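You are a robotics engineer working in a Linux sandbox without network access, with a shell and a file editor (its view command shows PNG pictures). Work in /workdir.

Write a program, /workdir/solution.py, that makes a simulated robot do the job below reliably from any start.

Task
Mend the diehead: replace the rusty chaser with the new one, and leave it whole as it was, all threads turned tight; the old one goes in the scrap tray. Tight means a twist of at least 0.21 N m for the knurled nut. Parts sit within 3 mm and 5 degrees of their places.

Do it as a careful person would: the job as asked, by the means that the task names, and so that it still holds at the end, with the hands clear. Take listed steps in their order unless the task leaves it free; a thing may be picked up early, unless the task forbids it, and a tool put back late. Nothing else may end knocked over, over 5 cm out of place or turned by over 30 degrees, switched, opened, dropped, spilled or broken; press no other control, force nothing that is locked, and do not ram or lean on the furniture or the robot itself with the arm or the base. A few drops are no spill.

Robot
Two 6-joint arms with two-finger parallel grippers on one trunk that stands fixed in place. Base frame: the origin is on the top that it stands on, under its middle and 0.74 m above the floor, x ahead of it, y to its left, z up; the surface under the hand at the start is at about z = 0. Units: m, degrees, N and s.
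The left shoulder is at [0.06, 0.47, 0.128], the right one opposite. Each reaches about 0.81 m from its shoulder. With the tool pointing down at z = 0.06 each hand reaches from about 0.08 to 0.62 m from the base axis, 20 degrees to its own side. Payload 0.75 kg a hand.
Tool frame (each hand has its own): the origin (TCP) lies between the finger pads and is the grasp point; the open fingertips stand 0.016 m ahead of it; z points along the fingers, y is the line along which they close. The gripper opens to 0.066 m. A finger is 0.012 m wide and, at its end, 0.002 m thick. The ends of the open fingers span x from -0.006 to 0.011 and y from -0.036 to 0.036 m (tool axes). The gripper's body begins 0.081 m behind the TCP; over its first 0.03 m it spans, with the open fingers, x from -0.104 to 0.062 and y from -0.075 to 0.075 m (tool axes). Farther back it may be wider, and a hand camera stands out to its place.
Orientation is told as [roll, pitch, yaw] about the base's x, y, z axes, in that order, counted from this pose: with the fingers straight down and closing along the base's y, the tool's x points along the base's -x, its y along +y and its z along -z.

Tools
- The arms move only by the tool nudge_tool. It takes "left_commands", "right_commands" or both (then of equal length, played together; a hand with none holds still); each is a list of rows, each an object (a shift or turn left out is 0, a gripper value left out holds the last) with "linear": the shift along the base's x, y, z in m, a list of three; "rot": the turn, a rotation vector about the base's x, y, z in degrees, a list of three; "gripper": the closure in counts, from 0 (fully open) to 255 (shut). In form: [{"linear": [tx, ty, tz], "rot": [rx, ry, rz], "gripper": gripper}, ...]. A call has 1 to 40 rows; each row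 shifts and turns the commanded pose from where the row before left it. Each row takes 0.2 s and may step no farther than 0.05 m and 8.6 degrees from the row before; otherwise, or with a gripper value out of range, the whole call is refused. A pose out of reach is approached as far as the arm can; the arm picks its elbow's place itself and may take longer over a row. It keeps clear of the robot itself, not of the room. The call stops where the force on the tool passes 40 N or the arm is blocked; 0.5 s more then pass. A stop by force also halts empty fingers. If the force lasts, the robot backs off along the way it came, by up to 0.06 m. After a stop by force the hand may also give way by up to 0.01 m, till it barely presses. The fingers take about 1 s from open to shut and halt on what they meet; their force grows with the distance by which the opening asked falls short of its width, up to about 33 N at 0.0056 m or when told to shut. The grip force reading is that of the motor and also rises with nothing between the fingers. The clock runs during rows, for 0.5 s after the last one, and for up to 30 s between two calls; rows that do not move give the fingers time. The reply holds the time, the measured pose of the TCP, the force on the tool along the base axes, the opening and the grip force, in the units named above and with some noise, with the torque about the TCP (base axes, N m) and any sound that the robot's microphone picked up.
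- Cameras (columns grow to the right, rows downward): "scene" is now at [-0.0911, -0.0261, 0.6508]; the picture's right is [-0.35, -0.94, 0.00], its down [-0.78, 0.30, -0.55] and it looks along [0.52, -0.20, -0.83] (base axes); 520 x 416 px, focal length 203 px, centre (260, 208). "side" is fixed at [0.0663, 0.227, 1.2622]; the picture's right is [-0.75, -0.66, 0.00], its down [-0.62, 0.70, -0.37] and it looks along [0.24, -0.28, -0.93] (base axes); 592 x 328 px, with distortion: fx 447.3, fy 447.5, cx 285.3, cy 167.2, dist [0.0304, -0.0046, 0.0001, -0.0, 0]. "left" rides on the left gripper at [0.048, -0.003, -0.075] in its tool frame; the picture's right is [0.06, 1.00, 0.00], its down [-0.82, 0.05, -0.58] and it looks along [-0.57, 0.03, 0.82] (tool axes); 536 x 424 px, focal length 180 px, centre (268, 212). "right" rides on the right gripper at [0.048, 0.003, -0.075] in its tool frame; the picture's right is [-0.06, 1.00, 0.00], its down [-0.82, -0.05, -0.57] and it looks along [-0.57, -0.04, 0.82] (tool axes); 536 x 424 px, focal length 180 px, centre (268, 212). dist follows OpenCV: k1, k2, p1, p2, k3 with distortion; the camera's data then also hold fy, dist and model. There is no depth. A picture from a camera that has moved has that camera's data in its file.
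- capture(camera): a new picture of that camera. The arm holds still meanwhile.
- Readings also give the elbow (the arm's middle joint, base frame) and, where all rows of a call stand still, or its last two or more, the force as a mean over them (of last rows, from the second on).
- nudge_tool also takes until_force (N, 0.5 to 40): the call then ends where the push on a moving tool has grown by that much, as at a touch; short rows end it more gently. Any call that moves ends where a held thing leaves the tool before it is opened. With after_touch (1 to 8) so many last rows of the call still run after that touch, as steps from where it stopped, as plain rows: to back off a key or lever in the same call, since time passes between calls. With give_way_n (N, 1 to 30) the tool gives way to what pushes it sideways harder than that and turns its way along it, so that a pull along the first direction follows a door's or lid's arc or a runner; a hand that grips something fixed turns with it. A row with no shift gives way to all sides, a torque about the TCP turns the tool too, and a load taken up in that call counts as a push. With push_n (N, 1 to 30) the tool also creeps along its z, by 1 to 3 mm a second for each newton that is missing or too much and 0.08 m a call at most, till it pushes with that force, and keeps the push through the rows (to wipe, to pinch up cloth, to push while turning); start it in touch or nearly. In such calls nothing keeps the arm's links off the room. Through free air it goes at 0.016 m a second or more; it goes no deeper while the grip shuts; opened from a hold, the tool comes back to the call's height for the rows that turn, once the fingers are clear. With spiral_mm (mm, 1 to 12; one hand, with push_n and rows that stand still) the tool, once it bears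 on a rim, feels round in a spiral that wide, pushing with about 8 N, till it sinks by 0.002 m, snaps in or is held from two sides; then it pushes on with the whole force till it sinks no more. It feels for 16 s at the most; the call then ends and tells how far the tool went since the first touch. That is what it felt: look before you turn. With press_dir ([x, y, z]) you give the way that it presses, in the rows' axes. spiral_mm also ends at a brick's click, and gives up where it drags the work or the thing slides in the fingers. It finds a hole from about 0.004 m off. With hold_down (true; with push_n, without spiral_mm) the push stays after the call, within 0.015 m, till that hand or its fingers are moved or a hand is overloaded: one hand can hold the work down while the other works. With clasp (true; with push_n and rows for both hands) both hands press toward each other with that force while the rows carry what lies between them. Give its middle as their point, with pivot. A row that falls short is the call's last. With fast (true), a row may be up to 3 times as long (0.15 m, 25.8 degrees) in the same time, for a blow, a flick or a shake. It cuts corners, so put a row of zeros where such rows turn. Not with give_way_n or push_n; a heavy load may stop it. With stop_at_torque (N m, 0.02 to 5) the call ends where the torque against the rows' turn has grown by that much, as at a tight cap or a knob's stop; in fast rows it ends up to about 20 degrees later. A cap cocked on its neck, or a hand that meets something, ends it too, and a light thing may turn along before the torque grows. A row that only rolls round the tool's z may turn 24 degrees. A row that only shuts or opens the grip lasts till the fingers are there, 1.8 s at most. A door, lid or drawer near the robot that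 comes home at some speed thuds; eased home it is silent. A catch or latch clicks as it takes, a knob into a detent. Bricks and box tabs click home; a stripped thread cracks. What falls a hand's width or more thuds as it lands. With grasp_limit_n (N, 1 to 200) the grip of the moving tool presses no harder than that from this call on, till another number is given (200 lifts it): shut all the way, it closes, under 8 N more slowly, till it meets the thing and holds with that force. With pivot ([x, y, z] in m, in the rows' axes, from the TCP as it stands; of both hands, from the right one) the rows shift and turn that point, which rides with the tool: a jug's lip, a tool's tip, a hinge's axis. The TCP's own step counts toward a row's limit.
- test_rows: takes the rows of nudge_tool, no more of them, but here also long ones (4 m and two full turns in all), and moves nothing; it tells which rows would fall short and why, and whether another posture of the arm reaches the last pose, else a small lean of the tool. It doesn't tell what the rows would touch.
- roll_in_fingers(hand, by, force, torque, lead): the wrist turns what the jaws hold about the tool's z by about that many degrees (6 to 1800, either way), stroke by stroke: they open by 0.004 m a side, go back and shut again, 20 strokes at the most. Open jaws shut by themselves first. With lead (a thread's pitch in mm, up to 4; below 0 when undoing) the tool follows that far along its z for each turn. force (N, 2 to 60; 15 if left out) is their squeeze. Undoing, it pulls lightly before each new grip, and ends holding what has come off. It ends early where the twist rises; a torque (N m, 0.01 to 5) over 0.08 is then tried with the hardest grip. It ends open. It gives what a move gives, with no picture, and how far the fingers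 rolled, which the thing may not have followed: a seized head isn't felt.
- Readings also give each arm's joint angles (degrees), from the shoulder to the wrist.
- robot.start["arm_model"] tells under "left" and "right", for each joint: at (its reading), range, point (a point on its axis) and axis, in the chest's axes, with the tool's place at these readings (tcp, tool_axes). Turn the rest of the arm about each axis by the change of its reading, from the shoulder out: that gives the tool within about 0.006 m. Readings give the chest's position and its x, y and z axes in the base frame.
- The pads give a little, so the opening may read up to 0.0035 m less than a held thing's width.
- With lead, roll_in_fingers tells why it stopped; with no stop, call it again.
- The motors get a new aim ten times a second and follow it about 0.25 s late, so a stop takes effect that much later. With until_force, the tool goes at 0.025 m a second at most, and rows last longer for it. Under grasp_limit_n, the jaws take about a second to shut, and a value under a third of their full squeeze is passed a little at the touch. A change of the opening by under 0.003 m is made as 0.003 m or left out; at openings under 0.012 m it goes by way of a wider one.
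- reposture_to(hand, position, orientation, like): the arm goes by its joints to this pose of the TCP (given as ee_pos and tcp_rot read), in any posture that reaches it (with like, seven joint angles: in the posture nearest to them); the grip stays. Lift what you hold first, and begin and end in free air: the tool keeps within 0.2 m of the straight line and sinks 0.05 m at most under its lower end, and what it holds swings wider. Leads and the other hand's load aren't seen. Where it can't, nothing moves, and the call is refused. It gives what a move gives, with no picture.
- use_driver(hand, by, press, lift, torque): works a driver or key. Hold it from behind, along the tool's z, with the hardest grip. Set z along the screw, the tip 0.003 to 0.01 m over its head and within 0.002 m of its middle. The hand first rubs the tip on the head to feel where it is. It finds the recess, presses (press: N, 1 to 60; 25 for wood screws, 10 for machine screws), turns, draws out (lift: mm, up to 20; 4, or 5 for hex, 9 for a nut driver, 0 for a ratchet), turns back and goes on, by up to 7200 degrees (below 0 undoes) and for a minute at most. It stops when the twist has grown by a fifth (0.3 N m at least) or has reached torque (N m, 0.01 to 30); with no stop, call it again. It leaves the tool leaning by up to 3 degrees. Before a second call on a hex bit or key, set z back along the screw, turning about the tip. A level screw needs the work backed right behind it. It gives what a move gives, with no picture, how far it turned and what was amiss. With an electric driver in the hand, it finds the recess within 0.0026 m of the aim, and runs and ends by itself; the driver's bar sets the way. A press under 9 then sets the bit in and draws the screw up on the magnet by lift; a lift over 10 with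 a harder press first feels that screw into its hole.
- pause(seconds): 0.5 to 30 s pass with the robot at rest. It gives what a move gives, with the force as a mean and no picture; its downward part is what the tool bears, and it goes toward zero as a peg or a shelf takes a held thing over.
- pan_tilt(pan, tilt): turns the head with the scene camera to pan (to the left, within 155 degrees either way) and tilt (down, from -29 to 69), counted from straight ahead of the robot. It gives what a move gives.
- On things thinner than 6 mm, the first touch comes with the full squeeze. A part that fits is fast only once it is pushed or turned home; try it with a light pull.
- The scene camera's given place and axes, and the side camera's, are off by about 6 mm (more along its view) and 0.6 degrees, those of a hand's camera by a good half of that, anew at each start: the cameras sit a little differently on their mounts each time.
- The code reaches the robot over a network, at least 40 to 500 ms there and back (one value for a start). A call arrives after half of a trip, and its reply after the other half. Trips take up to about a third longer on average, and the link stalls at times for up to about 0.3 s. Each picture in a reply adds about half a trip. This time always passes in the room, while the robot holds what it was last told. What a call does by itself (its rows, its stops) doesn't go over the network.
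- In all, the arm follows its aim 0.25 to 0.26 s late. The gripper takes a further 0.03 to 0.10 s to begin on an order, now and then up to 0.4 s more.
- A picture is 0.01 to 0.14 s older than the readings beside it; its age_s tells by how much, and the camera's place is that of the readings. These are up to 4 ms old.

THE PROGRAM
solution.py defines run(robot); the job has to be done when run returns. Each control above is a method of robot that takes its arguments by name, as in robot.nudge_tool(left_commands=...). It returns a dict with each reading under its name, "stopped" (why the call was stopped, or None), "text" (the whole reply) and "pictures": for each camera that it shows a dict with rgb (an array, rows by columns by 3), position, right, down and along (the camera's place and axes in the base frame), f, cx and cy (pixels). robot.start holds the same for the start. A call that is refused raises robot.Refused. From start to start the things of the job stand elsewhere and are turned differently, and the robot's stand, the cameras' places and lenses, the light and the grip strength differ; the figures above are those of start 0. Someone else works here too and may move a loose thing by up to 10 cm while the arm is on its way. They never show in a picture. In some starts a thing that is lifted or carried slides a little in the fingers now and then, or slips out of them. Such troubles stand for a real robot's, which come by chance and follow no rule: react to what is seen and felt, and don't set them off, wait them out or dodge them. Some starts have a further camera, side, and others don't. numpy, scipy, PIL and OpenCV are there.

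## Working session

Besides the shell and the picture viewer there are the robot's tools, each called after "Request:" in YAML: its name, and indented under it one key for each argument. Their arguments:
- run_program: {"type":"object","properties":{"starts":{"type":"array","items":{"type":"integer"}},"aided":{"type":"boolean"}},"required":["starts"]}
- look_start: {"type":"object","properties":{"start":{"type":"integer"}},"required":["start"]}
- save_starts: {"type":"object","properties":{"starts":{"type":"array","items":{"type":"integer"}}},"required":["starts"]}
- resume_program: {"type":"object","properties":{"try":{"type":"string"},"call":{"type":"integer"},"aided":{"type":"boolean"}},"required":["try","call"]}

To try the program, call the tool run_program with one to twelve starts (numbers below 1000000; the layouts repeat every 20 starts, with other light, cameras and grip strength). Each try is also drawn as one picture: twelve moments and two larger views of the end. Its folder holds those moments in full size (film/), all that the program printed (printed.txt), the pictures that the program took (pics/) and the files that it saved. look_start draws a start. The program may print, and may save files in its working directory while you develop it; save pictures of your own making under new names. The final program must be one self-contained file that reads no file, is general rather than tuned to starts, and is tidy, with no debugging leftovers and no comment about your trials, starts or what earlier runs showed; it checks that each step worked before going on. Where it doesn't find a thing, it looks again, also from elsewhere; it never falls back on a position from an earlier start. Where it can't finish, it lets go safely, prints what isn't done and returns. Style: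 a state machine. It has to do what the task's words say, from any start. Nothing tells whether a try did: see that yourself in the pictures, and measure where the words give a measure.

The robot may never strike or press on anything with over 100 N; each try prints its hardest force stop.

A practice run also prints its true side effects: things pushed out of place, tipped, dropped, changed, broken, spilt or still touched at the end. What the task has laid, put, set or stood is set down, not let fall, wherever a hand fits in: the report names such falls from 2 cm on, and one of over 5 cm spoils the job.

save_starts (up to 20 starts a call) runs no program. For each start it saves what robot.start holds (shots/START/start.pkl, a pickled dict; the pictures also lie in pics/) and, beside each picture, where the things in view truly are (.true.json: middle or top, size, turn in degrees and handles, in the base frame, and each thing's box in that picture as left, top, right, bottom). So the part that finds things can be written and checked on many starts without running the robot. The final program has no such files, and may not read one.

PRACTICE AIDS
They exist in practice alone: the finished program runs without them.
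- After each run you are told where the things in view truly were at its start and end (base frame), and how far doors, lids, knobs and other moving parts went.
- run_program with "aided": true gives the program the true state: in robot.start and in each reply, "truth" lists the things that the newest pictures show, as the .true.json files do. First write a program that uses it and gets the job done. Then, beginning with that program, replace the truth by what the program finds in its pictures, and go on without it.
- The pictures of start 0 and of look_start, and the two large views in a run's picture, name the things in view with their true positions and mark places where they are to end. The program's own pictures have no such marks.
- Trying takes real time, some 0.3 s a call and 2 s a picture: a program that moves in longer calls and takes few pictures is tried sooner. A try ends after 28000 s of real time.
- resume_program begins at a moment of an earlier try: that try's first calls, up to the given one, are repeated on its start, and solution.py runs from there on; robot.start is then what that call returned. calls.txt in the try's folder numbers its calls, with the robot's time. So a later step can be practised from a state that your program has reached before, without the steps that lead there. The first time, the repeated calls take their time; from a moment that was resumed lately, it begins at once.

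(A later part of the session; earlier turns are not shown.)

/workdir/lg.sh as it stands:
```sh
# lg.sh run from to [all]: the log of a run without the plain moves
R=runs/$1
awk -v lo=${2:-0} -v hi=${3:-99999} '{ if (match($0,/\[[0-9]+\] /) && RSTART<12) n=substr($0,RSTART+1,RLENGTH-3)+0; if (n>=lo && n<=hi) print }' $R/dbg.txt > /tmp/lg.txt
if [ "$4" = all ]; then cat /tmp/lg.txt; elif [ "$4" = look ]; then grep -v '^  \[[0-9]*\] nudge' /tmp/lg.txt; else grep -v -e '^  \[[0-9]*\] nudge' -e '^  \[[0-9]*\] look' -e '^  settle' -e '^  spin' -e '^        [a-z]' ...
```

Request:
run_program:
  starts: [317,318,319,320,321,322,323,324,325,326]
  aided: true

```text
start 317: the program ran to its end; ended at 1571 s after 785 calls; force stops 0; side effects: none; picture: runs/042_start317/film.png
truly, at the start (base frame, m): chaser middle [0.381, -0.041, 0.045], turned -45.0 degrees; chaser middle [0.381, 0.007, 0.045], turned 45.0 degrees; new chaser middle [0.481, -0.005, 0.015], turned -18.0 degrees; die head cover middle [0.357, -0.017, 0.07], turned -90.0 degrees; pipe guide middle [0.357, -0.017, 0.077], turned -90.0 degrees; knurled nut middle [0.357, 0.028, 0.086], turned -90.0 degrees; knurled nut middle [0.357, -0.062, 0.086], turned -90.0 degrees; scrap tray top [0.439, -0.195, 0.004], turned -81.0 degrees; stop rod middle [0.424, 0.2, 0.059], turned -90.0 degrees; planet pin middle [0.25, 0.185, 0.036], turned -90.0 degrees; taper shank middle [0.337, 0.24, 0.047], turned -90.0 degrees; planet pin middle [0.25, 0.232, 0.036], turned -90.0 degrees; sun gear spindle middle [0.424, 0.28, 0.058], turned -90.0 degrees; planet pin middle [0.25, 0.279, 0.036], turned -90.0 degrees; rod buffer middle [0.25, 0.332, 0.023], turned -90.0 degrees; blue banded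 die middle [0.27, -0.31, 0.011], turned -90.0 degrees
truly, at the end (base frame, m): chaser middle [0.381, -0.041, 0.045], turned -45.0 degrees; new chaser middle [0.333, 0.008, 0.045], turned 135.0 degrees; die head cover middle [0.357, -0.017, 0.07], turned -90.0 degrees; pipe guide middle [0.357, -0.016, 0.077], turned -90.0 degrees; knurled nut middle [0.357, 0.028, 0.086], turned 97.0 degrees; knurled nut middle [0.357, -0.062, 0.086], turned -112.0 degrees; rusty chaser middle [0.439, -0.193, 0.019], turned 99.0 degrees; scrap tray top [0.44, -0.195, 0.004], turned -81.0 degrees; red ringed tap middle [0.272, -0.394, 0.054], turned -90.0 degrees; blue ringed tap middle [0.337, -0.394, 0.064], turned -90.0 degrees; planet pin middle [0.25, 0.279, 0.036], turned -90.0 degrees; rod buffer middle [0.25, 0.332, 0.023], turned -90.0 degrees; thrust collar middle [0.25, 0.388, 0.016], turned -90.0 degrees; flanged bush middle [0.25, 0.446, 0.021], turned -90.0 degrees; blue banded die middle [0.27, -0.31, 0.011], turned -90.0 degrees; planet pin middle [0.25, 0.232, 0.036], turned -90.0 degrees
[276] remove_nuts: the right hand was stopped: stopped in row 5 (right hand): the held thing left the tool; the commanded pose is now the measured one
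[278] LOST right nut last [ -83. -101.] [([-216.0, 170.0, 20.0], -7.0, 0), ([4.0, -39.0, 110.0], 40.0, 1)]
[607] The left nut is tight at 0.43 N m.
[740] The right nut is tight at 0.44 N m.
[785] Done: the new chaser is in, the die head is whole and the rusty chaser is in the scrap tray.
[785] END None t=1571 cpu=128

start 318: the program ran to its end; ended at 1315 s after 643 calls; force stops 0; side effects: none; picture: runs/042_start318/film.png
truly, at the start (base frame, m): chaser middle [0.331, 0.059, 0.045], turned -45.0 degrees; chaser middle [0.331, 0.107, 0.045], turned 45.0 degrees; new chaser middle [0.304, 0.208, 0.015], turned 115.0 degrees; chaser middle [0.283, 0.059, 0.045], turned -135.0 degrees; die head cover middle [0.307, 0.083, 0.07], turned -90.0 degrees; pipe guide middle [0.307, 0.083, 0.077], turned -90.0 degrees; knurled nut middle [0.307, 0.128, 0.086], turned -90.0 degrees; knurled nut middle [0.307, 0.038, 0.086], turned -90.0 degrees; rusty chaser middle [0.283, 0.107, 0.045], turned 135.0 degrees; scrap tray top [0.302, -0.075, 0.004], turned -91.0 degrees; stop rod middle [0.374, 0.3, 0.059], turned -90.0 degrees; taper shank middle [0.287, 0.34, 0.047], turned -90.0 degrees; scrap tray middle [0.302, -0.075, 0.015], turned -91.0 degrees; sun gear spindle middle [0.374, 0.38, 0.058], turned -90.0 degrees; planet pin middle [0.2, 0.285, 0.036], turned -90.0 degrees; planet pin middle [0.2, 0.332, 0.036], turned -90.0 degrees
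truly, at the end (base frame, m): chaser middle [0.331, 0.059, 0.045], turned -45.0 degrees; chaser middle [0.331, 0.107, 0.045], turned 45.0 degrees; new chaser middle [0.283, 0.107, 0.045], turned 135.0 degrees; die head cover middle [0.307, 0.083, 0.07], turned -90.0 degrees; pipe guide middle [0.306, 0.083, 0.077], turned -90.0 degrees; knurled nut middle [0.307, 0.128, 0.086], turned 172.0 degrees; knurled nut middle [0.307, 0.038, 0.086], turned 176.0 degrees; rusty chaser middle [0.295, -0.05, 0.019], turned 86.0 degrees; scrap tray top [0.302, -0.075, 0.004], turned -91.0 degrees; blue ringed tap middle [0.287, -0.294, 0.064], turned -90.0 degrees; red ringed tap middle [0.222, -0.294, 0.054], turned -90.0 degrees; taper shank middle [0.287, 0.34, 0.047], turned -90.0 degrees; planet pin middle [0.2, 0.379, 0.036], turned -90.0 degrees; planet pin middle [0.2, 0.332, 0.036], turned -90.0 degrees; stop rod middle [0.374, 0.3, 0.059], turned -90.0 degrees; sun gear spindle middle [0.374, 0.38, 0.058], turned -90.0 degrees
[482] The left nut is tight at 0.48 N m.
[600] The right nut is tight at 0.47 N m.
[643] Done: the new chaser is in, the die head is whole and the rusty chaser is in the scrap tray.
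[643] END None t=1315 cpu=32

start 319: the program ran to its end; ended at 1468 s after 652 calls; force stops 0; side effects: none; picture: runs/042_start319/film.png
truly, at the start (base frame, m): chaser middle [0.381, 0.109, 0.045], turned -45.0 degrees; chaser middle [0.381, 0.157, 0.045], turned 45.0 degrees; new chaser middle [0.311, 0.226, 0.015], turned -124.0 degrees; die head cover middle [0.357, 0.133, 0.07], turned -90.0 degrees; pipe guide middle [0.357, 0.133, 0.077], turned -90.0 degrees; knurled nut middle [0.357, 0.178, 0.086], turned -90.0 degrees; knurled nut middle [0.357, 0.088, 0.086], turned -90.0 degrees; scrap tray top [0.443, -0.043, 0.004], turned -72.0 degrees; stop rod middle [0.424, 0.35, 0.059], turned -90.0 degrees; blue ringed tap middle [0.337, -0.244, 0.064], turned -90.0 degrees; green ringed tap middle [0.467, -0.244, 0.061], turned -90.0 degrees; yellow ringed tap middle [0.402, -0.244, 0.049], turned -90.0 degrees; planet pin middle [0.25, 0.335, 0.036], turned -90.0 degrees; taper shank middle [0.337, 0.39, 0.047], turned -90.0 degrees; tap set leaflet middle [0.666, -0.432, 0.133], turned -90.0 degrees; planet pin middle [0.25, 0.382, 0.036], turned -90.0 degrees
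truly, at the end (base frame, m): chaser middle [0.381, 0.109, 0.045], turned -45.0 degrees; chaser middle [0.381, 0.157, 0.045], turned 45.0 degrees; new chaser middle [0.333, 0.157, 0.045], turned 135.0 degrees; chaser middle [0.333, 0.109, 0.045], turned -135.0 degrees; die head cover middle [0.357, 0.133, 0.07], turned -90.0 degrees; pipe guide middle [0.358, 0.133, 0.077], turned -91.0 degrees; knurled nut middle [0.357, 0.178, 0.086], turned -171.0 degrees; knurled nut middle [0.357, 0.088, 0.086], turned 178.0 degrees; rusty chaser middle [0.438, -0.07, 0.019], turned 109.0 degrees; scrap tray top [0.443, -0.043, 0.004], turned -72.0 degrees; planet pin middle [0.25, 0.335, 0.036], turned -90.0 degrees; planet pin middle [0.25, 0.382, 0.036], turned -90.0 degrees; red ringed tap middle [0.272, -0.244, 0.054], turned -90.0 degrees; planet pin middle [0.25, 0.429, 0.036], turned -90.0 degrees; taper shank middle [0.337, 0.39, 0.047], turned -90.0 degrees; blue ringed tap middle [0.337, -0.244, 0.064], turned -90.0 degrees
[484] The left nut is tight at 0.43 N m.
[614] The right nut is tight at 0.43 N m.
[652] Done: the new chaser is in, the die head is whole and the rusty chaser is in the scrap tray.
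[652] END None t=1467 cpu=32

start 320: the program ran to its end; ended at 1380 s after 713 calls; force stops 0; side effects: none; picture: runs/042_start320/film.png
truly, at the start (base frame, m): chaser middle [0.381, -0.043, 0.045], turned 45.0 degrees; new chaser middle [0.265, -0.078, 0.015], turned -21.0 degrees; die head cover middle [0.357, -0.067, 0.07], turned -90.0 degrees; pipe guide middle [0.357, -0.067, 0.077], turned -90.0 degrees; knurled nut middle [0.357, -0.022, 0.086], turned -90.0 degrees; knurled nut middle [0.357, -0.112, 0.086], turned -90.0 degrees; scrap tray top [0.406, -0.219, 0.004], turned 15.0 degrees; planet pin middle [0.25, 0.135, 0.036], turned -90.0 degrees; stop rod middle [0.424, 0.15, 0.059], turned -90.0 degrees; planet pin middle [0.25, 0.182, 0.036], turned -90.0 degrees; taper shank middle [0.337, 0.19, 0.047], turned -90.0 degrees; scrap tray middle [0.406, -0.219, 0.015], turned 15.0 degrees; planet pin middle [0.25, 0.229, 0.036], turned -90.0 degrees; blue banded die middle [0.27, -0.36, 0.011], turned -90.0 degrees; sun gear spindle middle [0.424, 0.23, 0.058], turned -90.0 degrees; red banded die middle [0.345, -0.36, 0.007], turned -90.0 degrees
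truly, at the end (base frame, m): chaser middle [0.381, -0.091, 0.045], turned -45.0 degrees; chaser middle [0.381, -0.043, 0.045], turned 45.0 degrees; new chaser middle [0.333, -0.042, 0.045], turned 135.0 degrees; die head cover middle [0.357, -0.067, 0.07], turned -90.0 degrees; pipe guide middle [0.357, -0.067, 0.077], turned -89.0 degrees; knurled nut middle [0.357, -0.022, 0.086], turned -110.0 degrees; knurled nut middle [0.357, -0.112, 0.086], turned -137.0 degrees; rusty chaser middle [0.405, -0.219, 0.019], turned 14.0 degrees; scrap tray top [0.406, -0.219, 0.004], turned 15.0 degrees; red ringed tap middle [0.272, -0.444, 0.054], turned -90.0 degrees; blue ringed tap middle [0.337, -0.444, 0.064], turned -90.0 degrees; flanged bush middle [0.25, 0.396, 0.021], turned -90.0 degrees; thrust collar middle [0.25, 0.338, 0.016], turned -90.0 degrees; rod buffer middle [0.25, 0.282, 0.023], turned -90.0 degrees; blue banded die middle [0.27, -0.36, 0.011], turned -90.0 degrees; planet pin middle [0.25, 0.229, 0.036], turned -90.0 degrees
[515] The left nut is tight at 0.44 N m.
[645] The right nut is tight at 0.48 N m.
[651] fit_guide: the pipe guide isn't where it was
[651] LOST pipe guide last [-113. -136.] [([-182.0, -149.0, 14.0], -90.0, 0)]
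[713] Done: the new chaser is in, the die head is whole and the rusty chaser is in the scrap tray.
[713] END None t=1380 cpu=76

start 321: the program ran to its end; ended at 1297 s after 654 calls; force stops 0; side effects: none; picture: runs/042_start321/film.png
truly, at the start (base frame, m): chaser middle [0.381, -0.041, 0.045], turned -45.0 degrees; chaser middle [0.381, 0.007, 0.045], turned 45.0 degrees; new chaser middle [0.414, 0.11, 0.015], turned -137.0 degrees; die head cover middle [0.357, -0.017, 0.07], turned -90.0 degrees; pipe guide middle [0.357, -0.017, 0.077], turned -90.0 degrees; knurled nut middle [0.357, 0.028, 0.086], turned -90.0 degrees; knurled nut middle [0.357, -0.062, 0.086], turned -90.0 degrees; scrap tray top [0.269, -0.188, 0.004], turned -77.0 degrees; stop rod middle [0.424, 0.2, 0.059], turned -90.0 degrees; planet pin middle [0.25, 0.185, 0.036], turned -90.0 degrees; scrap tray middle [0.269, -0.188, 0.015], turned -77.0 degrees; taper shank middle [0.337, 0.24, 0.047], turned -90.0 degrees; planet pin middle [0.25, 0.232, 0.036], turned -90.0 degrees; blue banded die middle [0.27, -0.31, 0.011], turned -90.0 degrees; red banded die middle [0.344, -0.31, 0.007], turned -90.0 degrees; blue ringed tap middle [0.337, -0.394, 0.064], turned -90.0 degrees
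truly, at the end (base frame, m): chaser middle [0.381, -0.041, 0.045], turned -45.0 degrees; chaser middle [0.381, 0.007, 0.045], turned 45.0 degrees; new chaser middle [0.333, 0.007, 0.045], turned 135.0 degrees; die head cover middle [0.357, -0.017, 0.07], turned -90.0 degrees; pipe guide middle [0.357, -0.017, 0.077], turned -90.0 degrees; knurled nut middle [0.357, 0.028, 0.086], turned -153.0 degrees; knurled nut middle [0.357, -0.062, 0.086], turned 107.0 degrees; rusty chaser middle [0.271, -0.188, 0.019], turned 103.0 degrees; scrap tray top [0.269, -0.188, 0.004], turned -77.0 degrees; red ringed tap middle [0.272, -0.394, 0.054], turned -90.0 degrees; blue ringed tap middle [0.337, -0.394, 0.064], turned -90.0 degrees; rod buffer middle [0.25, 0.332, 0.023], turned -90.0 degrees; planet pin middle [0.25, 0.279, 0.036], turned -90.0 degrees; thrust collar middle [0.25, 0.388, 0.016], turned -90.0 degrees; flanged bush middle [0.25, 0.446, 0.021], turned -90.0 degrees; blue banded die middle [0.27, -0.31, 0.011], turned -90.0 degrees
[476] The left nut is tight at 0.42 N m.
[611] The right nut is tight at 0.42 N m.
[654] Done: the new chaser is in, the die head is whole and the rusty chaser is in the scrap tray.
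[654] END None t=1297 cpu=32

start 322: the program ran to its end; ended at 1420 s after 786 calls; force stops 0; side effects: none; picture: runs/042_start322/film.png
truly, at the start (base frame, m): chaser middle [0.381, -0.041, 0.045], turned -45.0 degrees; chaser middle [0.381, 0.007, 0.045], turned 45.0 degrees; new chaser middle [0.212, 0.079, 0.015], turned 116.0 degrees; die head cover middle [0.357, -0.017, 0.07], turned -90.0 degrees; pipe guide middle [0.357, -0.017, 0.077], turned -90.0 degrees; knurled nut middle [0.357, 0.028, 0.086], turned -90.0 degrees; knurled nut middle [0.357, -0.062, 0.086], turned -90.0 degrees; scrap tray top [0.393, -0.191, 0.004], turned -98.0 degrees; stop rod middle [0.424, 0.2, 0.059], turned -90.0 degrees; planet pin middle [0.25, 0.185, 0.036], turned -90.0 degrees; taper shank middle [0.337, 0.24, 0.047], turned -90.0 degrees; scrap tray middle [0.393, -0.191, 0.015], turned -98.0 degrees; planet pin middle [0.25, 0.232, 0.036], turned -90.0 degrees; blue banded die middle [0.27, -0.31, 0.011], turned -90.0 degrees; red banded die middle [0.344, -0.31, 0.007], turned -90.0 degrees; blue ringed tap middle [0.337, -0.394, 0.064], turned -90.0 degrees
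truly, at the end (base frame, m): chaser middle [0.381, -0.041, 0.045], turned -45.0 degrees; new chaser middle [0.333, 0.007, 0.045], turned 135.0 degrees; die head cover middle [0.357, -0.017, 0.07], turned -90.0 degrees; pipe guide middle [0.357, -0.016, 0.077], turned -90.0 degrees; knurled nut middle [0.357, 0.028, 0.086], turned 108.0 degrees; knurled nut middle [0.357, -0.062, 0.086], turned 102.0 degrees; rusty chaser middle [0.396, -0.19, 0.019], turned 82.0 degrees; scrap tray top [0.393, -0.191, 0.004], turned -98.0 degrees; red ringed tap middle [0.272, -0.394, 0.054], turned -90.0 degrees; blue ringed tap middle [0.337, -0.394, 0.064], turned -90.0 degrees; planet pin middle [0.25, 0.279, 0.036], turned -90.0 degrees; rod buffer middle [0.25, 0.332, 0.023], turned -90.0 degrees; thrust collar middle [0.25, 0.388, 0.016], turned -90.0 degrees; flanged bush middle [0.25, 0.446, 0.021], turned -90.0 degrees; planet pin middle [0.25, 0.232, 0.036], turned -90.0 degrees; blue banded die middle [0.27, -0.31, 0.011], turned -90.0 degrees
[577] The left nut is tight at 0.46 N m.
[747] The right nut is tight at 0.51 N m.
[786] Done: the new chaser is in, the die head is whole and the rusty chaser is in the scrap tray.
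[786] END None t=1420 cpu=33

start 323: the program ran to its end; ended at 2504 s after 967 calls; force stops 0; side effects: none; picture: runs/042_start323/film.png
truly, at the start (base frame, m): chaser middle [0.331, 0.059, 0.045], turned -45.0 degrees; chaser middle [0.331, 0.107, 0.045], turned 45.0 degrees; new chaser middle [0.17, 0.069, 0.015], turned 163.0 degrees; chaser middle [0.283, 0.059, 0.045], turned -135.0 degrees; die head cover middle [0.307, 0.083, 0.07], turned -90.0 degrees; pipe guide middle [0.307, 0.083, 0.077], turned -90.0 degrees; knurled nut middle [0.307, 0.128, 0.086], turned -90.0 degrees; knurled nut middle [0.307, 0.038, 0.086], turned -90.0 degrees; rusty chaser middle [0.283, 0.107, 0.045], turned 135.0 degrees; scrap tray top [0.371, -0.099, 0.004], turned -98.0 degrees; scrap tray middle [0.371, -0.099, 0.015], turned -98.0 degrees; stop rod middle [0.374, 0.3, 0.059], turned -90.0 degrees; planet pin middle [0.2, 0.285, 0.036], turned -90.0 degrees; taper shank middle [0.287, 0.34, 0.047], turned -90.0 degrees; green banded die middle [0.369, -0.21, 0.009], turned -90.0 degrees; red banded die middle [0.295, -0.21, 0.007], turned -90.0 degrees
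truly, at the end (base frame, m): chaser middle [0.331, 0.059, 0.045], turned -45.0 degrees; chaser middle [0.331, 0.107, 0.045], turned 45.0 degrees; new chaser middle [0.283, 0.108, 0.045], turned 135.0 degrees; die head cover middle [0.307, 0.083, 0.07], turned -90.0 degrees; pipe guide middle [0.307, 0.083, 0.077], turned -93.0 degrees; knurled nut middle [0.307, 0.128, 0.086], turned -179.0 degrees; knurled nut middle [0.307, 0.038, 0.086], turned 59.0 degrees; rusty chaser middle [0.373, -0.097, 0.019], turned 82.0 degrees; scrap tray top [0.371, -0.099, 0.004], turned -98.0 degrees; blue ringed tap middle [0.287, -0.294, 0.064], turned -90.0 degrees; red ringed tap middle [0.222, -0.294, 0.054], turned -90.0 degrees; taper shank middle [0.287, 0.34, 0.047], turned -90.0 degrees; planet pin middle [0.2, 0.379, 0.036], turned -90.0 degrees; planet pin middle [0.2, 0.332, 0.036], turned -90.0 degrees; planet pin middle [0.2, 0.285, 0.036], turned -90.0 degrees; yellow ringed tap middle [0.352, -0.294, 0.049], turned -90.0 degrees
[233] remove_nuts: the left hand was stopped: stopped in row 6 (left hand): the held thing left the tool; the commanded pose is now the measured one
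[235] LOST right nut last [-50.  88.] [([-243.0, 68.0, 20.0], 127.0, 0), ([0.0, -46.0, 112.0], 33.0, 0)]
[258] remove_nuts: the left hand can't get near [0.047 0.1   0.16 ]
[258] LOST right nut last [ 37. 103.] [([-243.0, 68.0, 20.0], 127.0, 0), ([37.0, 104.0, 20.0], 168.0, 180)]
[280] remove_nuts: the left hand can't get near [0.045 0.097 0.16 ]
[280] LOST right nut last [ 37. 104.] [([-243.0, 68.0, 20.0], 127.0, 0), ([37.0, 104.0, 20.0], 168.0, 180)]
[397] remove_nuts: the fingers didn't close on the right nut
[399] LOST right nut last [-308.  123.] [([-243.0, 68.0, 20.0], 127.0, 0), ([-306.0, 141.0, 12.0], -89.0, 76)]
[434] remove_nuts: the left hand can't get near [0.033 0.114 0.16 ]
[444] LOST right nut last [-78. 119.] [([-243.0, 68.0, 20.0], 127.0, 0), ([-61.0, 120.0, 56.0], 177.0, 77)]
[478] remove_nuts: the left hand can't get near [0.028 0.112 0.16 ]
[488] LOST right nut last [  6. 120.] [([-243.0, 68.0, 20.0], 127.0, 0), ([24.0, 122.0, 52.0], -176.0, 76)]
[666] fit_cover: the cover isn't where it was
[666] LOST cover last [-274.  176.] [([-203.0, 154.0, 11.0], -94.0, 0)]
[816] The left nut is tight at 0.42 N m.
[925] The right nut is tight at 0.42 N m.
[967] Done: the new chaser is in, the die head is whole and the rusty chaser is in the scrap tray.
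[967] END None t=2504 cpu=480

start 324: the program ran to its end; ended at 2262 s after 1023 calls; force stops 0; side effects: none; picture: runs/042_start324/film.png
truly, at the start (base frame, m): chaser middle [0.381, 0.009, 0.045], turned -45.0 degrees; chaser middle [0.381, 0.057, 0.045], turned 45.0 degrees; new chaser middle [0.47, 0.11, 0.015], turned -10.0 degrees; die head cover middle [0.357, 0.033, 0.07], turned -90.0 degrees; pipe guide middle [0.357, 0.033, 0.077], turned -90.0 degrees; knurled nut middle [0.357, 0.078, 0.086], turned -90.0 degrees; knurled nut middle [0.357, -0.012, 0.086], turned -90.0 degrees; scrap tray top [0.226, -0.126, 0.004], turned -65.0 degrees; planet pin middle [0.25, 0.235, 0.036], turned -90.0 degrees; stop rod middle [0.424, 0.25, 0.059], turned -90.0 degrees; taper shank middle [0.337, 0.29, 0.047], turned -90.0 degrees; planet pin middle [0.25, 0.282, 0.036], turned -90.0 degrees; planet pin middle [0.25, 0.329, 0.036], turned -90.0 degrees; sun gear spindle middle [0.424, 0.33, 0.058], turned -90.0 degrees; scrap tray middle [0.226, -0.126, 0.015], turned -65.0 degrees; rod buffer middle [0.25, 0.382, 0.023], turned -90.0 degrees
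truly, at the end (base frame, m): chaser middle [0.381, 0.009, 0.045], turned -45.0 degrees; new chaser middle [0.333, 0.057, 0.045], turned 135.0 degrees; die head cover middle [0.357, 0.033, 0.07], turned -90.0 degrees; pipe guide middle [0.357, 0.033, 0.077], turned -36.0 degrees; knurled nut middle [0.357, 0.078, 0.086], turned -178.0 degrees; knurled nut middle [0.357, -0.012, 0.086], turned -41.0 degrees; rusty chaser middle [0.225, -0.125, 0.019], turned 115.0 degrees; scrap tray top [0.224, -0.127, 0.004], turned -64.0 degrees; red ringed tap middle [0.272, -0.344, 0.054], turned -90.0 degrees; blue ringed tap middle [0.337, -0.344, 0.064], turned -90.0 degrees; planet pin middle [0.25, 0.329, 0.036], turned -90.0 degrees; rod buffer middle [0.25, 0.382, 0.023], turned -90.0 degrees; planet pin middle [0.25, 0.282, 0.036], turned -90.0 degrees; taper shank middle [0.337, 0.29, 0.047], turned -90.0 degrees; thrust collar middle [0.25, 0.438, 0.016], turned -90.0 degrees; planet pin middle [0.25, 0.235, 0.036], turned -90.0 degrees
[79] remove_guide: the left hand was stopped: stopped in row 10 (left hand): the held thing left the tool; the commanded pose is now the measured one
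[81] LOST pipe guide last [-208.  123.] [([1.0, -1.0, 104.0], -90.0, 0)]
[636] The left nut is tight at 0.47 N m.
[671] fit_nuts: the right nut isn't where it was
[671] LOST right nut last [  0. -45.] [([0.0, 45.0, 86.0], -179.0, 0), ([0.0, -45.0, 93.0], -160.0, 0)]
[756] fit_nuts: the right nut isn't where it was
[756] LOST right nut last [  0. -45.] [([0.0, 45.0, 86.0], -178.0, 0), ([-75.0, -105.0, 12.0], 5.0, 76)]
[983] The right nut is tight at 0.42 N m.
[1023] Done: the new chaser is in, the die head is whole and the rusty chaser is in the scrap tray.
[1023] END None t=2262 cpu=283

start 325: the program ran to its end; ended at 1535 s after 498 calls; force stops 0; side effects: none; picture: runs/042_start325/film.png
truly, at the start (base frame, m): chaser middle [0.331, 0.009, 0.045], turned -45.0 degrees; chaser middle [0.331, 0.057, 0.045], turned 45.0 degrees; new chaser middle [0.202, 0.105, 0.015], turned -168.0 degrees; chaser middle [0.283, 0.009, 0.045], turned -135.0 degrees; die head cover middle [0.307, 0.033, 0.07], turned -90.0 degrees; pipe guide middle [0.307, 0.033, 0.077], turned -90.0 degrees; knurled nut middle [0.307, 0.078, 0.086], turned -90.0 degrees; knurled nut middle [0.307, -0.012, 0.086], turned -90.0 degrees; rusty chaser middle [0.283, 0.057, 0.045], turned 135.0 degrees; scrap tray top [0.318, -0.148, 0.004], turned -92.0 degrees; stop rod middle [0.374, 0.25, 0.059], turned -90.0 degrees; scrap tray middle [0.318, -0.148, 0.015], turned -92.0 degrees; taper shank middle [0.287, 0.29, 0.047], turned -90.0 degrees; planet pin middle [0.2, 0.235, 0.036], turned -90.0 degrees; green banded die middle [0.369, -0.26, 0.009], turned -90.0 degrees; sun gear spindle middle [0.374, 0.33, 0.058], turned -90.0 degrees
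truly, at the end (base frame, m): chaser middle [0.331, 0.057, 0.045], turned 45.0 degrees; new chaser middle [0.202, 0.105, 0.015], turned -168.0 degrees; chaser middle [0.283, 0.009, 0.045], turned -135.0 degrees; die head cover middle [0.307, 0.033, 0.071], turned -90.0 degrees; pipe guide middle [0.103, 0.16, 0.014], turned -90.0 degrees; knurled nut middle [0.308, 0.035, 0.03], turned -56.0 degrees; knurled nut middle [0.307, -0.012, 0.086], turned -90.0 degrees; rusty chaser middle [0.283, 0.057, 0.045], turned 135.0 degrees; scrap tray top [0.318, -0.148, 0.004], turned -92.0 degrees; blue ringed tap middle [0.287, -0.344, 0.064], turned -90.0 degrees; red ringed tap middle [0.222, -0.344, 0.054], turned -90.0 degrees; planet pin middle [0.2, 0.329, 0.036], turned -90.0 degrees; taper shank middle [0.287, 0.29, 0.047], turned -90.0 degrees; rod buffer middle [0.2, 0.382, 0.023], turned -90.0 degrees; planet pin middle [0.2, 0.282, 0.036], turned -90.0 degrees; yellow ringed tap middle [0.352, -0.344, 0.049], turned -90.0 degrees
[69] remove_guide: the left hand was stopped: stopped in row 5 (left hand): the held thing left the tool; the commanded pose is now the measured one
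[71] LOST pipe guide last [-205.  130.] [([-205.0, 132.0, 50.0], -89.0, 0)]
[174] remove_nuts: the left hand was stopped: stopped in row 4 (left hand): the held thing left the tool; the commanded pose is now the measured one
[176] LOST left nut last [-0. 42.] [([0.0, 45.0, 93.0], 111.0, 0), ([0.0, -45.0, 86.0], -90.0, 0)]
[239] remove_nuts: the fingers didn't close on the left nut
[241] LOST left nut last [ -10. -293.] [([1.0, 2.0, 30.0], -56.0, 180), ([0.0, -45.0, 86.0], -90.0, 0)]
[271] remove_nuts: the fingers didn't close on the left nut
[273] LOST left nut last [ -13. -293.] [([1.0, 2.0, 30.0], -56.0, 180), ([0.0, -45.0, 86.0], -90.0, 0)]
[296] remove_nuts: the right hand can't get near [-0.012 -0.29   0.16 ]
[296] LOST left nut last [ -13. -293.] [([1.0, 2.0, 30.0], -56.0, 180), ([0.0, -45.0, 86.0], -90.0, 0)]
[326] remove_nuts: the fingers didn't close on the left nut
[328] LOST left nut last [ -14. -294.] [([1.0, 2.0, 30.0], -56.0, 180), ([0.0, -45.0, 86.0], -90.0, 0)]
[359] remove_nuts: the fingers didn't close on the left nut
[361] LOST left nut last [ -13. -294.] [([1.0, 2.0, 30.0], -56.0, 180), ([0.0, -45.0, 86.0], -90.0, 0)]
[391] remove_nuts: the fingers didn't close on the left nut
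[393] LOST left nut last [ -13. -294.] [([1.0, 2.0, 30.0], -56.0, 180), ([0.0, -45.0, 86.0], -90.0, 0)]
[424] remove_nuts: the fingers didn't close on the left nut
[426] LOST left nut last [ -13. -293.] [([1.0, 2.0, 30.0], -56.0, 180), ([0.0, -45.0, 86.0], -90.0, 0)]
[458] remove_nuts: the fingers didn't close on the left nut
[460] LOST left nut last [ -14. -294.] [([1.0, 2.0, 30.0], -56.0, 180), ([0.0, -45.0, 86.0], -90.0, 0)]
[492] remove_nuts: the fingers didn't close on the left nut
[498] Not done: the cover isn't fitted to the mended die head.
[498] Not done: the pipe guide isn't fitted to the mended die head.
[498] Not done: the left nut isn't fitted to the mended die head.
[498] Not done: the right nut isn't fitted to the mended die head.
[498] Not done: the rusty chaser isn't in the scrap tray.
[498] Not done: the new chaser isn't fitted to the mended die head.
[498] END None t=1535 cpu=595

start 326: the program ran to its end; ended at 1344 s after 650 calls; force stops 0; side effects: none; picture: runs/042_start326/film.png
truly, at the start (base frame, m): chaser middle [0.331, 0.009, 0.045], turned -45.0 degrees; chaser middle [0.331, 0.057, 0.045], turned 45.0 degrees; new chaser middle [0.344, -0.099, 0.015], turned -173.0 degrees; die head cover middle [0.307, 0.033, 0.07], turned -90.0 degrees; pipe guide middle [0.307, 0.033, 0.077], turned -90.0 degrees; knurled nut middle [0.307, 0.078, 0.086], turned -90.0 degrees; knurled nut middle [0.307, -0.012, 0.086], turned -90.0 degrees; rusty chaser middle [0.283, 0.057, 0.045], turned 135.0 degrees; scrap tray top [0.214, -0.12, 0.004], turned -107.0 degrees; stop rod middle [0.374, 0.25, 0.059], turned -90.0 degrees; taper shank middle [0.287, 0.29, 0.047], turned -90.0 degrees; planet pin middle [0.2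, 0.235, 0.036], turned -90.0 degrees; planet pin middle [0.2, 0.282, 0.036], turned -90.0 degrees; scrap tray middle [0.214, -0.12, 0.015], turned -107.0 degrees; sun gear spindle middle [0.374, 0.33, 0.058], turned -90.0 degrees; green banded die middle [0.369, -0.26, 0.009], turned -90.0 degrees
truly, at the end (base frame, m): chaser middle [0.331, 0.009, 0.045], turned -45.0 degrees; new chaser middle [0.283, 0.058, 0.045], turned 135.0 degrees; die head cover middle [0.307, 0.033, 0.07], turned -90.0 degrees; pipe guide middle [0.307, 0.033, 0.077], turned -90.0 degrees; knurled nut middle [0.307, 0.078, 0.086], turned 179.0 degrees; knurled nut middle [0.307, -0.012, 0.086], turned 110.0 degrees; rusty chaser middle [0.215, -0.118, 0.019], turned 163.0 degrees; scrap tray top [0.214, -0.12, 0.004], turned -107.0 degrees; blue ringed tap middle [0.287, -0.344, 0.064], turned -90.0 degrees; red ringed tap middle [0.222, -0.344, 0.054], turned -90.0 degrees; planet pin middle [0.2, 0.329, 0.036], turned -90.0 degrees; taper shank middle [0.287, 0.29, 0.047], turned -90.0 degrees; rod buffer middle [0.2, 0.382, 0.023], turned -90.0 degrees; planet pin middle [0.2, 0.282, 0.036], turned -90.0 degrees; yellow ringed tap middle [0.352, -0.344, 0.049], turned -90.0 degrees; thrust collar middle [0.2, 0.438, 0.016], turned -90.0 degrees
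[497] The left nut is tight at 0.54 N m.
[611] The right nut is tight at 0.43 N m.
[650] Done: the new chaser is in, the die head is whole and the rusty chaser is in the scrap tray.
[650] END None t=1344 cpu=32
```

```bash
cd /workdir && W=175 sh lg.sh 042_start324 640 765 look | grep -v -e '^  settle' | sed -e 's/diehe:[0-9/]* //' | cut -c1-150
```

```text
  [643] look r [  29. -217.   71.] d [ 0.  -0.2 -0.3] [-0.1 -0.   0. ] cover:25/27 leftn:0/0 right:40/40
        right nut [  27.7 -215.9    0. ]  yaw -118.6 | err [-0. -1.  0.] Tyaw -18.0 Ttilt 0
  [643] look r [  29. -217.   71.] d [ 0.  -0.2 -0.3] [-0.1 -0.   0. ] cover:25/27 leftn:0/0 right:40/40
        right nut [  27.7 -215.9    0. ]  yaw -118.6 | err [-0. -1.  0.] Tyaw -18.0 Ttilt 0
  * [643] sight right nut True 40/40 | err [-0. -1.  0.] Tyaw -18.0 Ttilt 0
  [647] look r [  28. -216.   36.] d [-0.1 -0.   0.1] [-0.  0.  0.] cover:25/27 leftn:0/0 right:40/40
        right nut [  28.  -215.9    0. ]  yaw -118.6 | err [ 0. -1.  0.] Tyaw -18.0 Ttilt 0
  * [647] sight right nut True 40/40 | err [ 0. -1.  0.] Tyaw -18.0 Ttilt 0
  * [649] hold right nut right [ 0.1  0.  36.3] [-0.1  0. ] w=0.0287 g=32.9 q=[ 41.  23.  96.   2.  61. -17.]
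  [651] look r [  27. -216.   54.] d [ 0.  -0.1 -0. ] [-0. -0. -0.] cover:0/0 leftn:0/0 right:2/24
       held right nut slide [-0.5  0.   2.2] [-0.  -1.2 -0. ] | err [0. 1. 9.] Tyaw -20.0 Ttilt 1
  [654] look r [ -1. -43. 127.] d [ 0.3 -0.2  0.5] [ 0.  -0.   0.1] cover:55/81 leftn:40/40 right:3/24
       held right nut slide [-0.5  0.   1.8] [ 0. -1.  0.] | err [-1. -1. 10.] Tyaw 122.0 Ttilt 1
  [656] look r [ -0. -44. 124.] d [-0.1 -0.3  0.2] [ 0. -0.  0.] cover:52/78 leftn:40/40 right:3/24
       held right nut slide [-0.3 -0.   1.3] [-0.  -0.7 -0. ] | err [-1. -2. 10.] Tyaw 122.0 Ttilt 2
  * [661] dip [  0.5 -45.5  78.7][-0. -0.][-6.1, -9.1, 29.3]
  spin 289/286 drift [  0.    0.6 -15.7] lean [ 5.5 -1.2] twist 0.07
  * [663] dip [  8.2 -45.8  62.3][11.  -1.2][6.9, 8.9, 9.9]
  * [664] dip [ 11.3 -46.1  61.7][15.6 -1.1][7.5, 10.0, 12.9]
  * [665] dip [ 14.4 -46.5  61.2][20.2 -1.2][5.9, 7.9, 11.2]
  * [666] dip [ 18.5 -47.5  57.7][24.6 -2.5][-1.9, -1.4, 24.9]
     >> right hand out of reach, approached as far as the arm can: row 1 (row 1: joint 6 at its end (1 is at the shoulder); short by 0.003 m and 2.0 d
  * [669] dip [  6.4 -46.3  93.9][31.6 -4. ][-2.5, -4.3, 19.9]
  STOP [670] stopped in row 7 (right hand): the arm was blocked (hand on something outside); the commanded pose is now the measured one [-1.1, -3.2, -
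  spin -21/-318 drift [-4.3  7.5  1.9] lean [34.2 -1.5] twist -0.02
  [671] look r [  2. -38.  96.] d [0.5 0.3 0.2] [ 0.1  0.1 -0.1] cover:50/50 leftn:7/7 right:1/40
        right nut [  0.  -45.   58.2]  yaw -0.0 | err [  0.   0. -15.] Tyaw -160.0 Ttilt 0
  * [671] sight right nut False 0/0 | err [  0.   0. -15.] Tyaw -160.0 Ttilt 0
!! [671] fit_nuts: the right nut isn't where it was
CK 671 lost right nut
!! [671] LOST right nut last [  0. -45.] [([0.0, 45.0, 86.0], -179.0, 0), ([0.0, -45.0, 93.0], -160.0, 0)]
  [675] look r [-16. -71. 147.] d [-0.2 -0.2  0. ] [ 0.  -0.1 -0. ] cover:78/89 leftn:39/40 right:38/40
        right nut [  0.  -45.   72.5]  yaw -0.0 | err [ 0.  0. -0.] Tyaw -159.0 Ttilt 0
  * [675] sits right nut False
  * [675] seek right nut mid [  0. -45.  92.] tilt 0 z [0. 0. 1.] x [1. 0. 0.] seated True | err [ 0.  0. -0.] Tyaw -159.0 Ttilt 0
  * [675] locate right nut
CK 675 fit_nuts t=1468.3 cpu=139
  [677] look r [ -3. -43. 147.] d [ 0.   0.2 -0.3] [-0.  -0.1 -0.1] cover:66/67 leftn:8/8 right:40/40
        right nut [  0.  -45.   72.8]  yaw -0.0 | err [ 0.  0. -0.] Tyaw -159.0 Ttilt 0
  * [677] sight right nut True 40/40 | err [ 0.  0. -0.] Tyaw -159.0 Ttilt 0
  [680] look r [  0. -45. 110.] d [ 0.1 -0.1 -0.2] [-0.1 -0.1 -0.1] cover:57/57 leftn:0/0 right:38/40
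        right nut [  0.  -45.   72.5]  yaw -0.0 | err [ 0.  0. -0.] Tyaw -159.0 Ttilt 0
  * [680] sight right nut True 38/40 | err [ 0.  0. -0.] Tyaw -159.0 Ttilt 0
  [685] look r [ -0. -45. 103.] d [-0.   0.2  0. ] [-0.  -0.  -0.1] cover:52/53 leftn:0/0 right:38/40
        right nut [  0.  -45.   72.4]  yaw -0.0 | err [ 0.  0. -1.] Tyaw -160.0 Ttilt 0
  * [685] sight right nut True 38/40 | err [ 0.  0. -1.] Tyaw -160.0 Ttilt 0
  * [689] hold right nut right [ 1.3  0.  34.9] [-0.1  0. ] w=0.0287 g=32.9 q=[ 56.  42.  49.   2.  90. 143.]
  spin -286/-286 drift [-1.2  1.1  0.8] lean [-0.7 -1. ] twist -0.04
  * [691] dip [ -0.3 -45.6  73.4][-0.6 -1.5][0.6, 1.4, -21.4]
  * [692] dip [ -0.4 -45.9  73.3][-0.8 -2.2][-6.1, -8.6, 0.2]
  spin 286/286 drift [-0.8 -1.4 -5.9] lean [-1.  -2.6] twist -0.00
  [696] look r [ -0. -46. 104.] d [ 0.2 -0.  -0.3] [-0.1 -0.  -0.1] cover:52/52 leftn:0/0 right:39/40
        right nut [  0.  -45.   73.4]  yaw -0.0 | err [0. 0. 0.] Tyaw 124.0 Ttilt 0
  * [696] sight right nut True 39/40 | err [0. 0. 0.] Tyaw 124.0 Ttilt 0
  * [699] hold right nut right [ 0.1  0.  34.6] [-0.  0.] w=0.0287 g=32.8 q=[ 56.  42.  49.   2.  90. 143.]
  spin -286/-286 drift [1.2 0.9 3.1] lean [ 0.  -0.7] twist 0.01
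  * [701] dip [  4.1 -43.5  87. ][ 0.7 -0.4][3.6, 3.1, -0.2]
  [703] look r [  5. -42. 138.] d [ 0.4 -0.2  0.7] [ 0.  -0.2  0.2] cover:68/78 leftn:40/40 right:23/23
       held right nut slide [-0.  -0.  -0.1] [ 0.  0. -0.] | err [ 0. -1.  1.] Tyaw 50.0 Ttilt 1
  [705] look r [ -0. -45. 118.] d [ 0.  -0.1 -0. ] [ 0.  -0.1  0.1] cover:65/78 leftn:40/40 right:23/23
       held right nut slide [-0.  -0.  -0.1] [-0.  0.  0.] | err [ 1. -0.  1.] Tyaw 50.0 Ttilt 1
  [707] look r [  0. -45. 112.] d [ 0.4 -0.1  0.1] [-0.  0.  0.] cover:61/71 leftn:40/40 right:23/23
       held right nut slide [-0.  -0.  -0.1] [-0.  0.  0.] | err [ 1. -0.  1.] Tyaw 50.0 Ttilt 0
  * [722] dip [  1.9 -44.8  78. ][ 0.4 -0. ][-1.8, -4.4, 4.1]
  spin 286/286 drift [-1.  -0.1 -1.8] lean [-0.  0.] twist 0.05
  * [724] dip [  0.5 -44.6  76.3][-0.1  0.3][3.6, 6.4, -5.2]
  [727] look r [  3. -44. 142.] d [ 0.1 -0.1  0.5] [ 0.  -0.1  0. ] cover:61/67 leftn:40/40 right:21/25
       held right nut slide [ 3.4 -0.  12.4] [ 0.   5.1 -0. ] | err [5. 1. 7.] Tyaw 44.0 Ttilt 2
  [729] look r [ -0. -45. 129.] d [-0.  -0.5 -0. ] [-0.  -0.   0.1] cover:71/79 leftn:40/40 right:23/25
       held right nut slide [ 0.  -0.   0.6] [ 0.   0.5 -0. ] | err [4. 0. 4.] Tyaw 45.0 Ttilt 4
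  * [746] dip [  0.8 -43.2  73.8][-5.5 -1.7][-5.9, -4.7, 26.0]
  spin 287/286 drift [ 11.1  -5.  -16.6] lean [-0.9 -2.6] twist 0.03
  * [748] dip [ 12.8 -46.9  57.1][ 2.9 -2.4][-6.0, -2.8, 12.8]
  * [749] dip [ 15.  -46.3  57.1][ 6.8 -1.9][-1.9, 1.8, 12.1]
  * [750] dip [ 16.3 -46.1  57.3][10.6 -1.5][-3.3, -1.3, 11.2]
  * [751] dip [ 26.9 -44.8  52. ][14.8 -1.5][-2.0, 1.4, 24.3]
  * [754] dip [ 30.1 -49.   91.1][22.5 -0.6][-1.1, 3.8, 11.3]
  spin -308/-306 drift [10.9 -8.4 -3.6] lean [19.1 -2. ] twist -0.03
  [756] look r [ 41. -57.  86.] d [ 0.6  0.2 -0.5] [ 0.2 -0.1  0.1] cover:49/55 leftn:0/0 right:1/21
        right nut [  0.  -45.   55.1]  yaw -0.0 | err [  0. -90. -11.] Tyaw -178.0 Ttilt 0
  * [756] sight right nut False 0/0 | err [  0. -90. -14.] Tyaw -178.0 Ttilt 0
!! [756] fit_nuts: the right nut isn't where it was
CK 756 lost right nut
!! [756] LOST right nut last [  0. -45.] [([0.0, 45.0, 86.0], -178.0, 0), ([-75.0, -105.0, 12.0], 5.0, 76)]
  [760] look r [-15. -70. 150.] d [-0.1 -0.2  0.2] [0.1 0.  0. ] cover:78/91 leftn:39/40 right:3/40
        right nut [  0.  -45.   62.2]  yaw -0.0 | err [  0. -90.  -4.] Tyaw -178.0 Ttilt 0
  * [760] sits right nut False
  [762] look r [-16. -71. 192.] d [ 0.  -0.2  0.3] [ 0. -0.  0.] cover:86/109 leftn:40/40
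  [764] look r [ 20. -69. 190.] d [ 0.5 -0.5  0.5] [-0.  -0.1  0.1] cover:93/108 leftn:40/40
```

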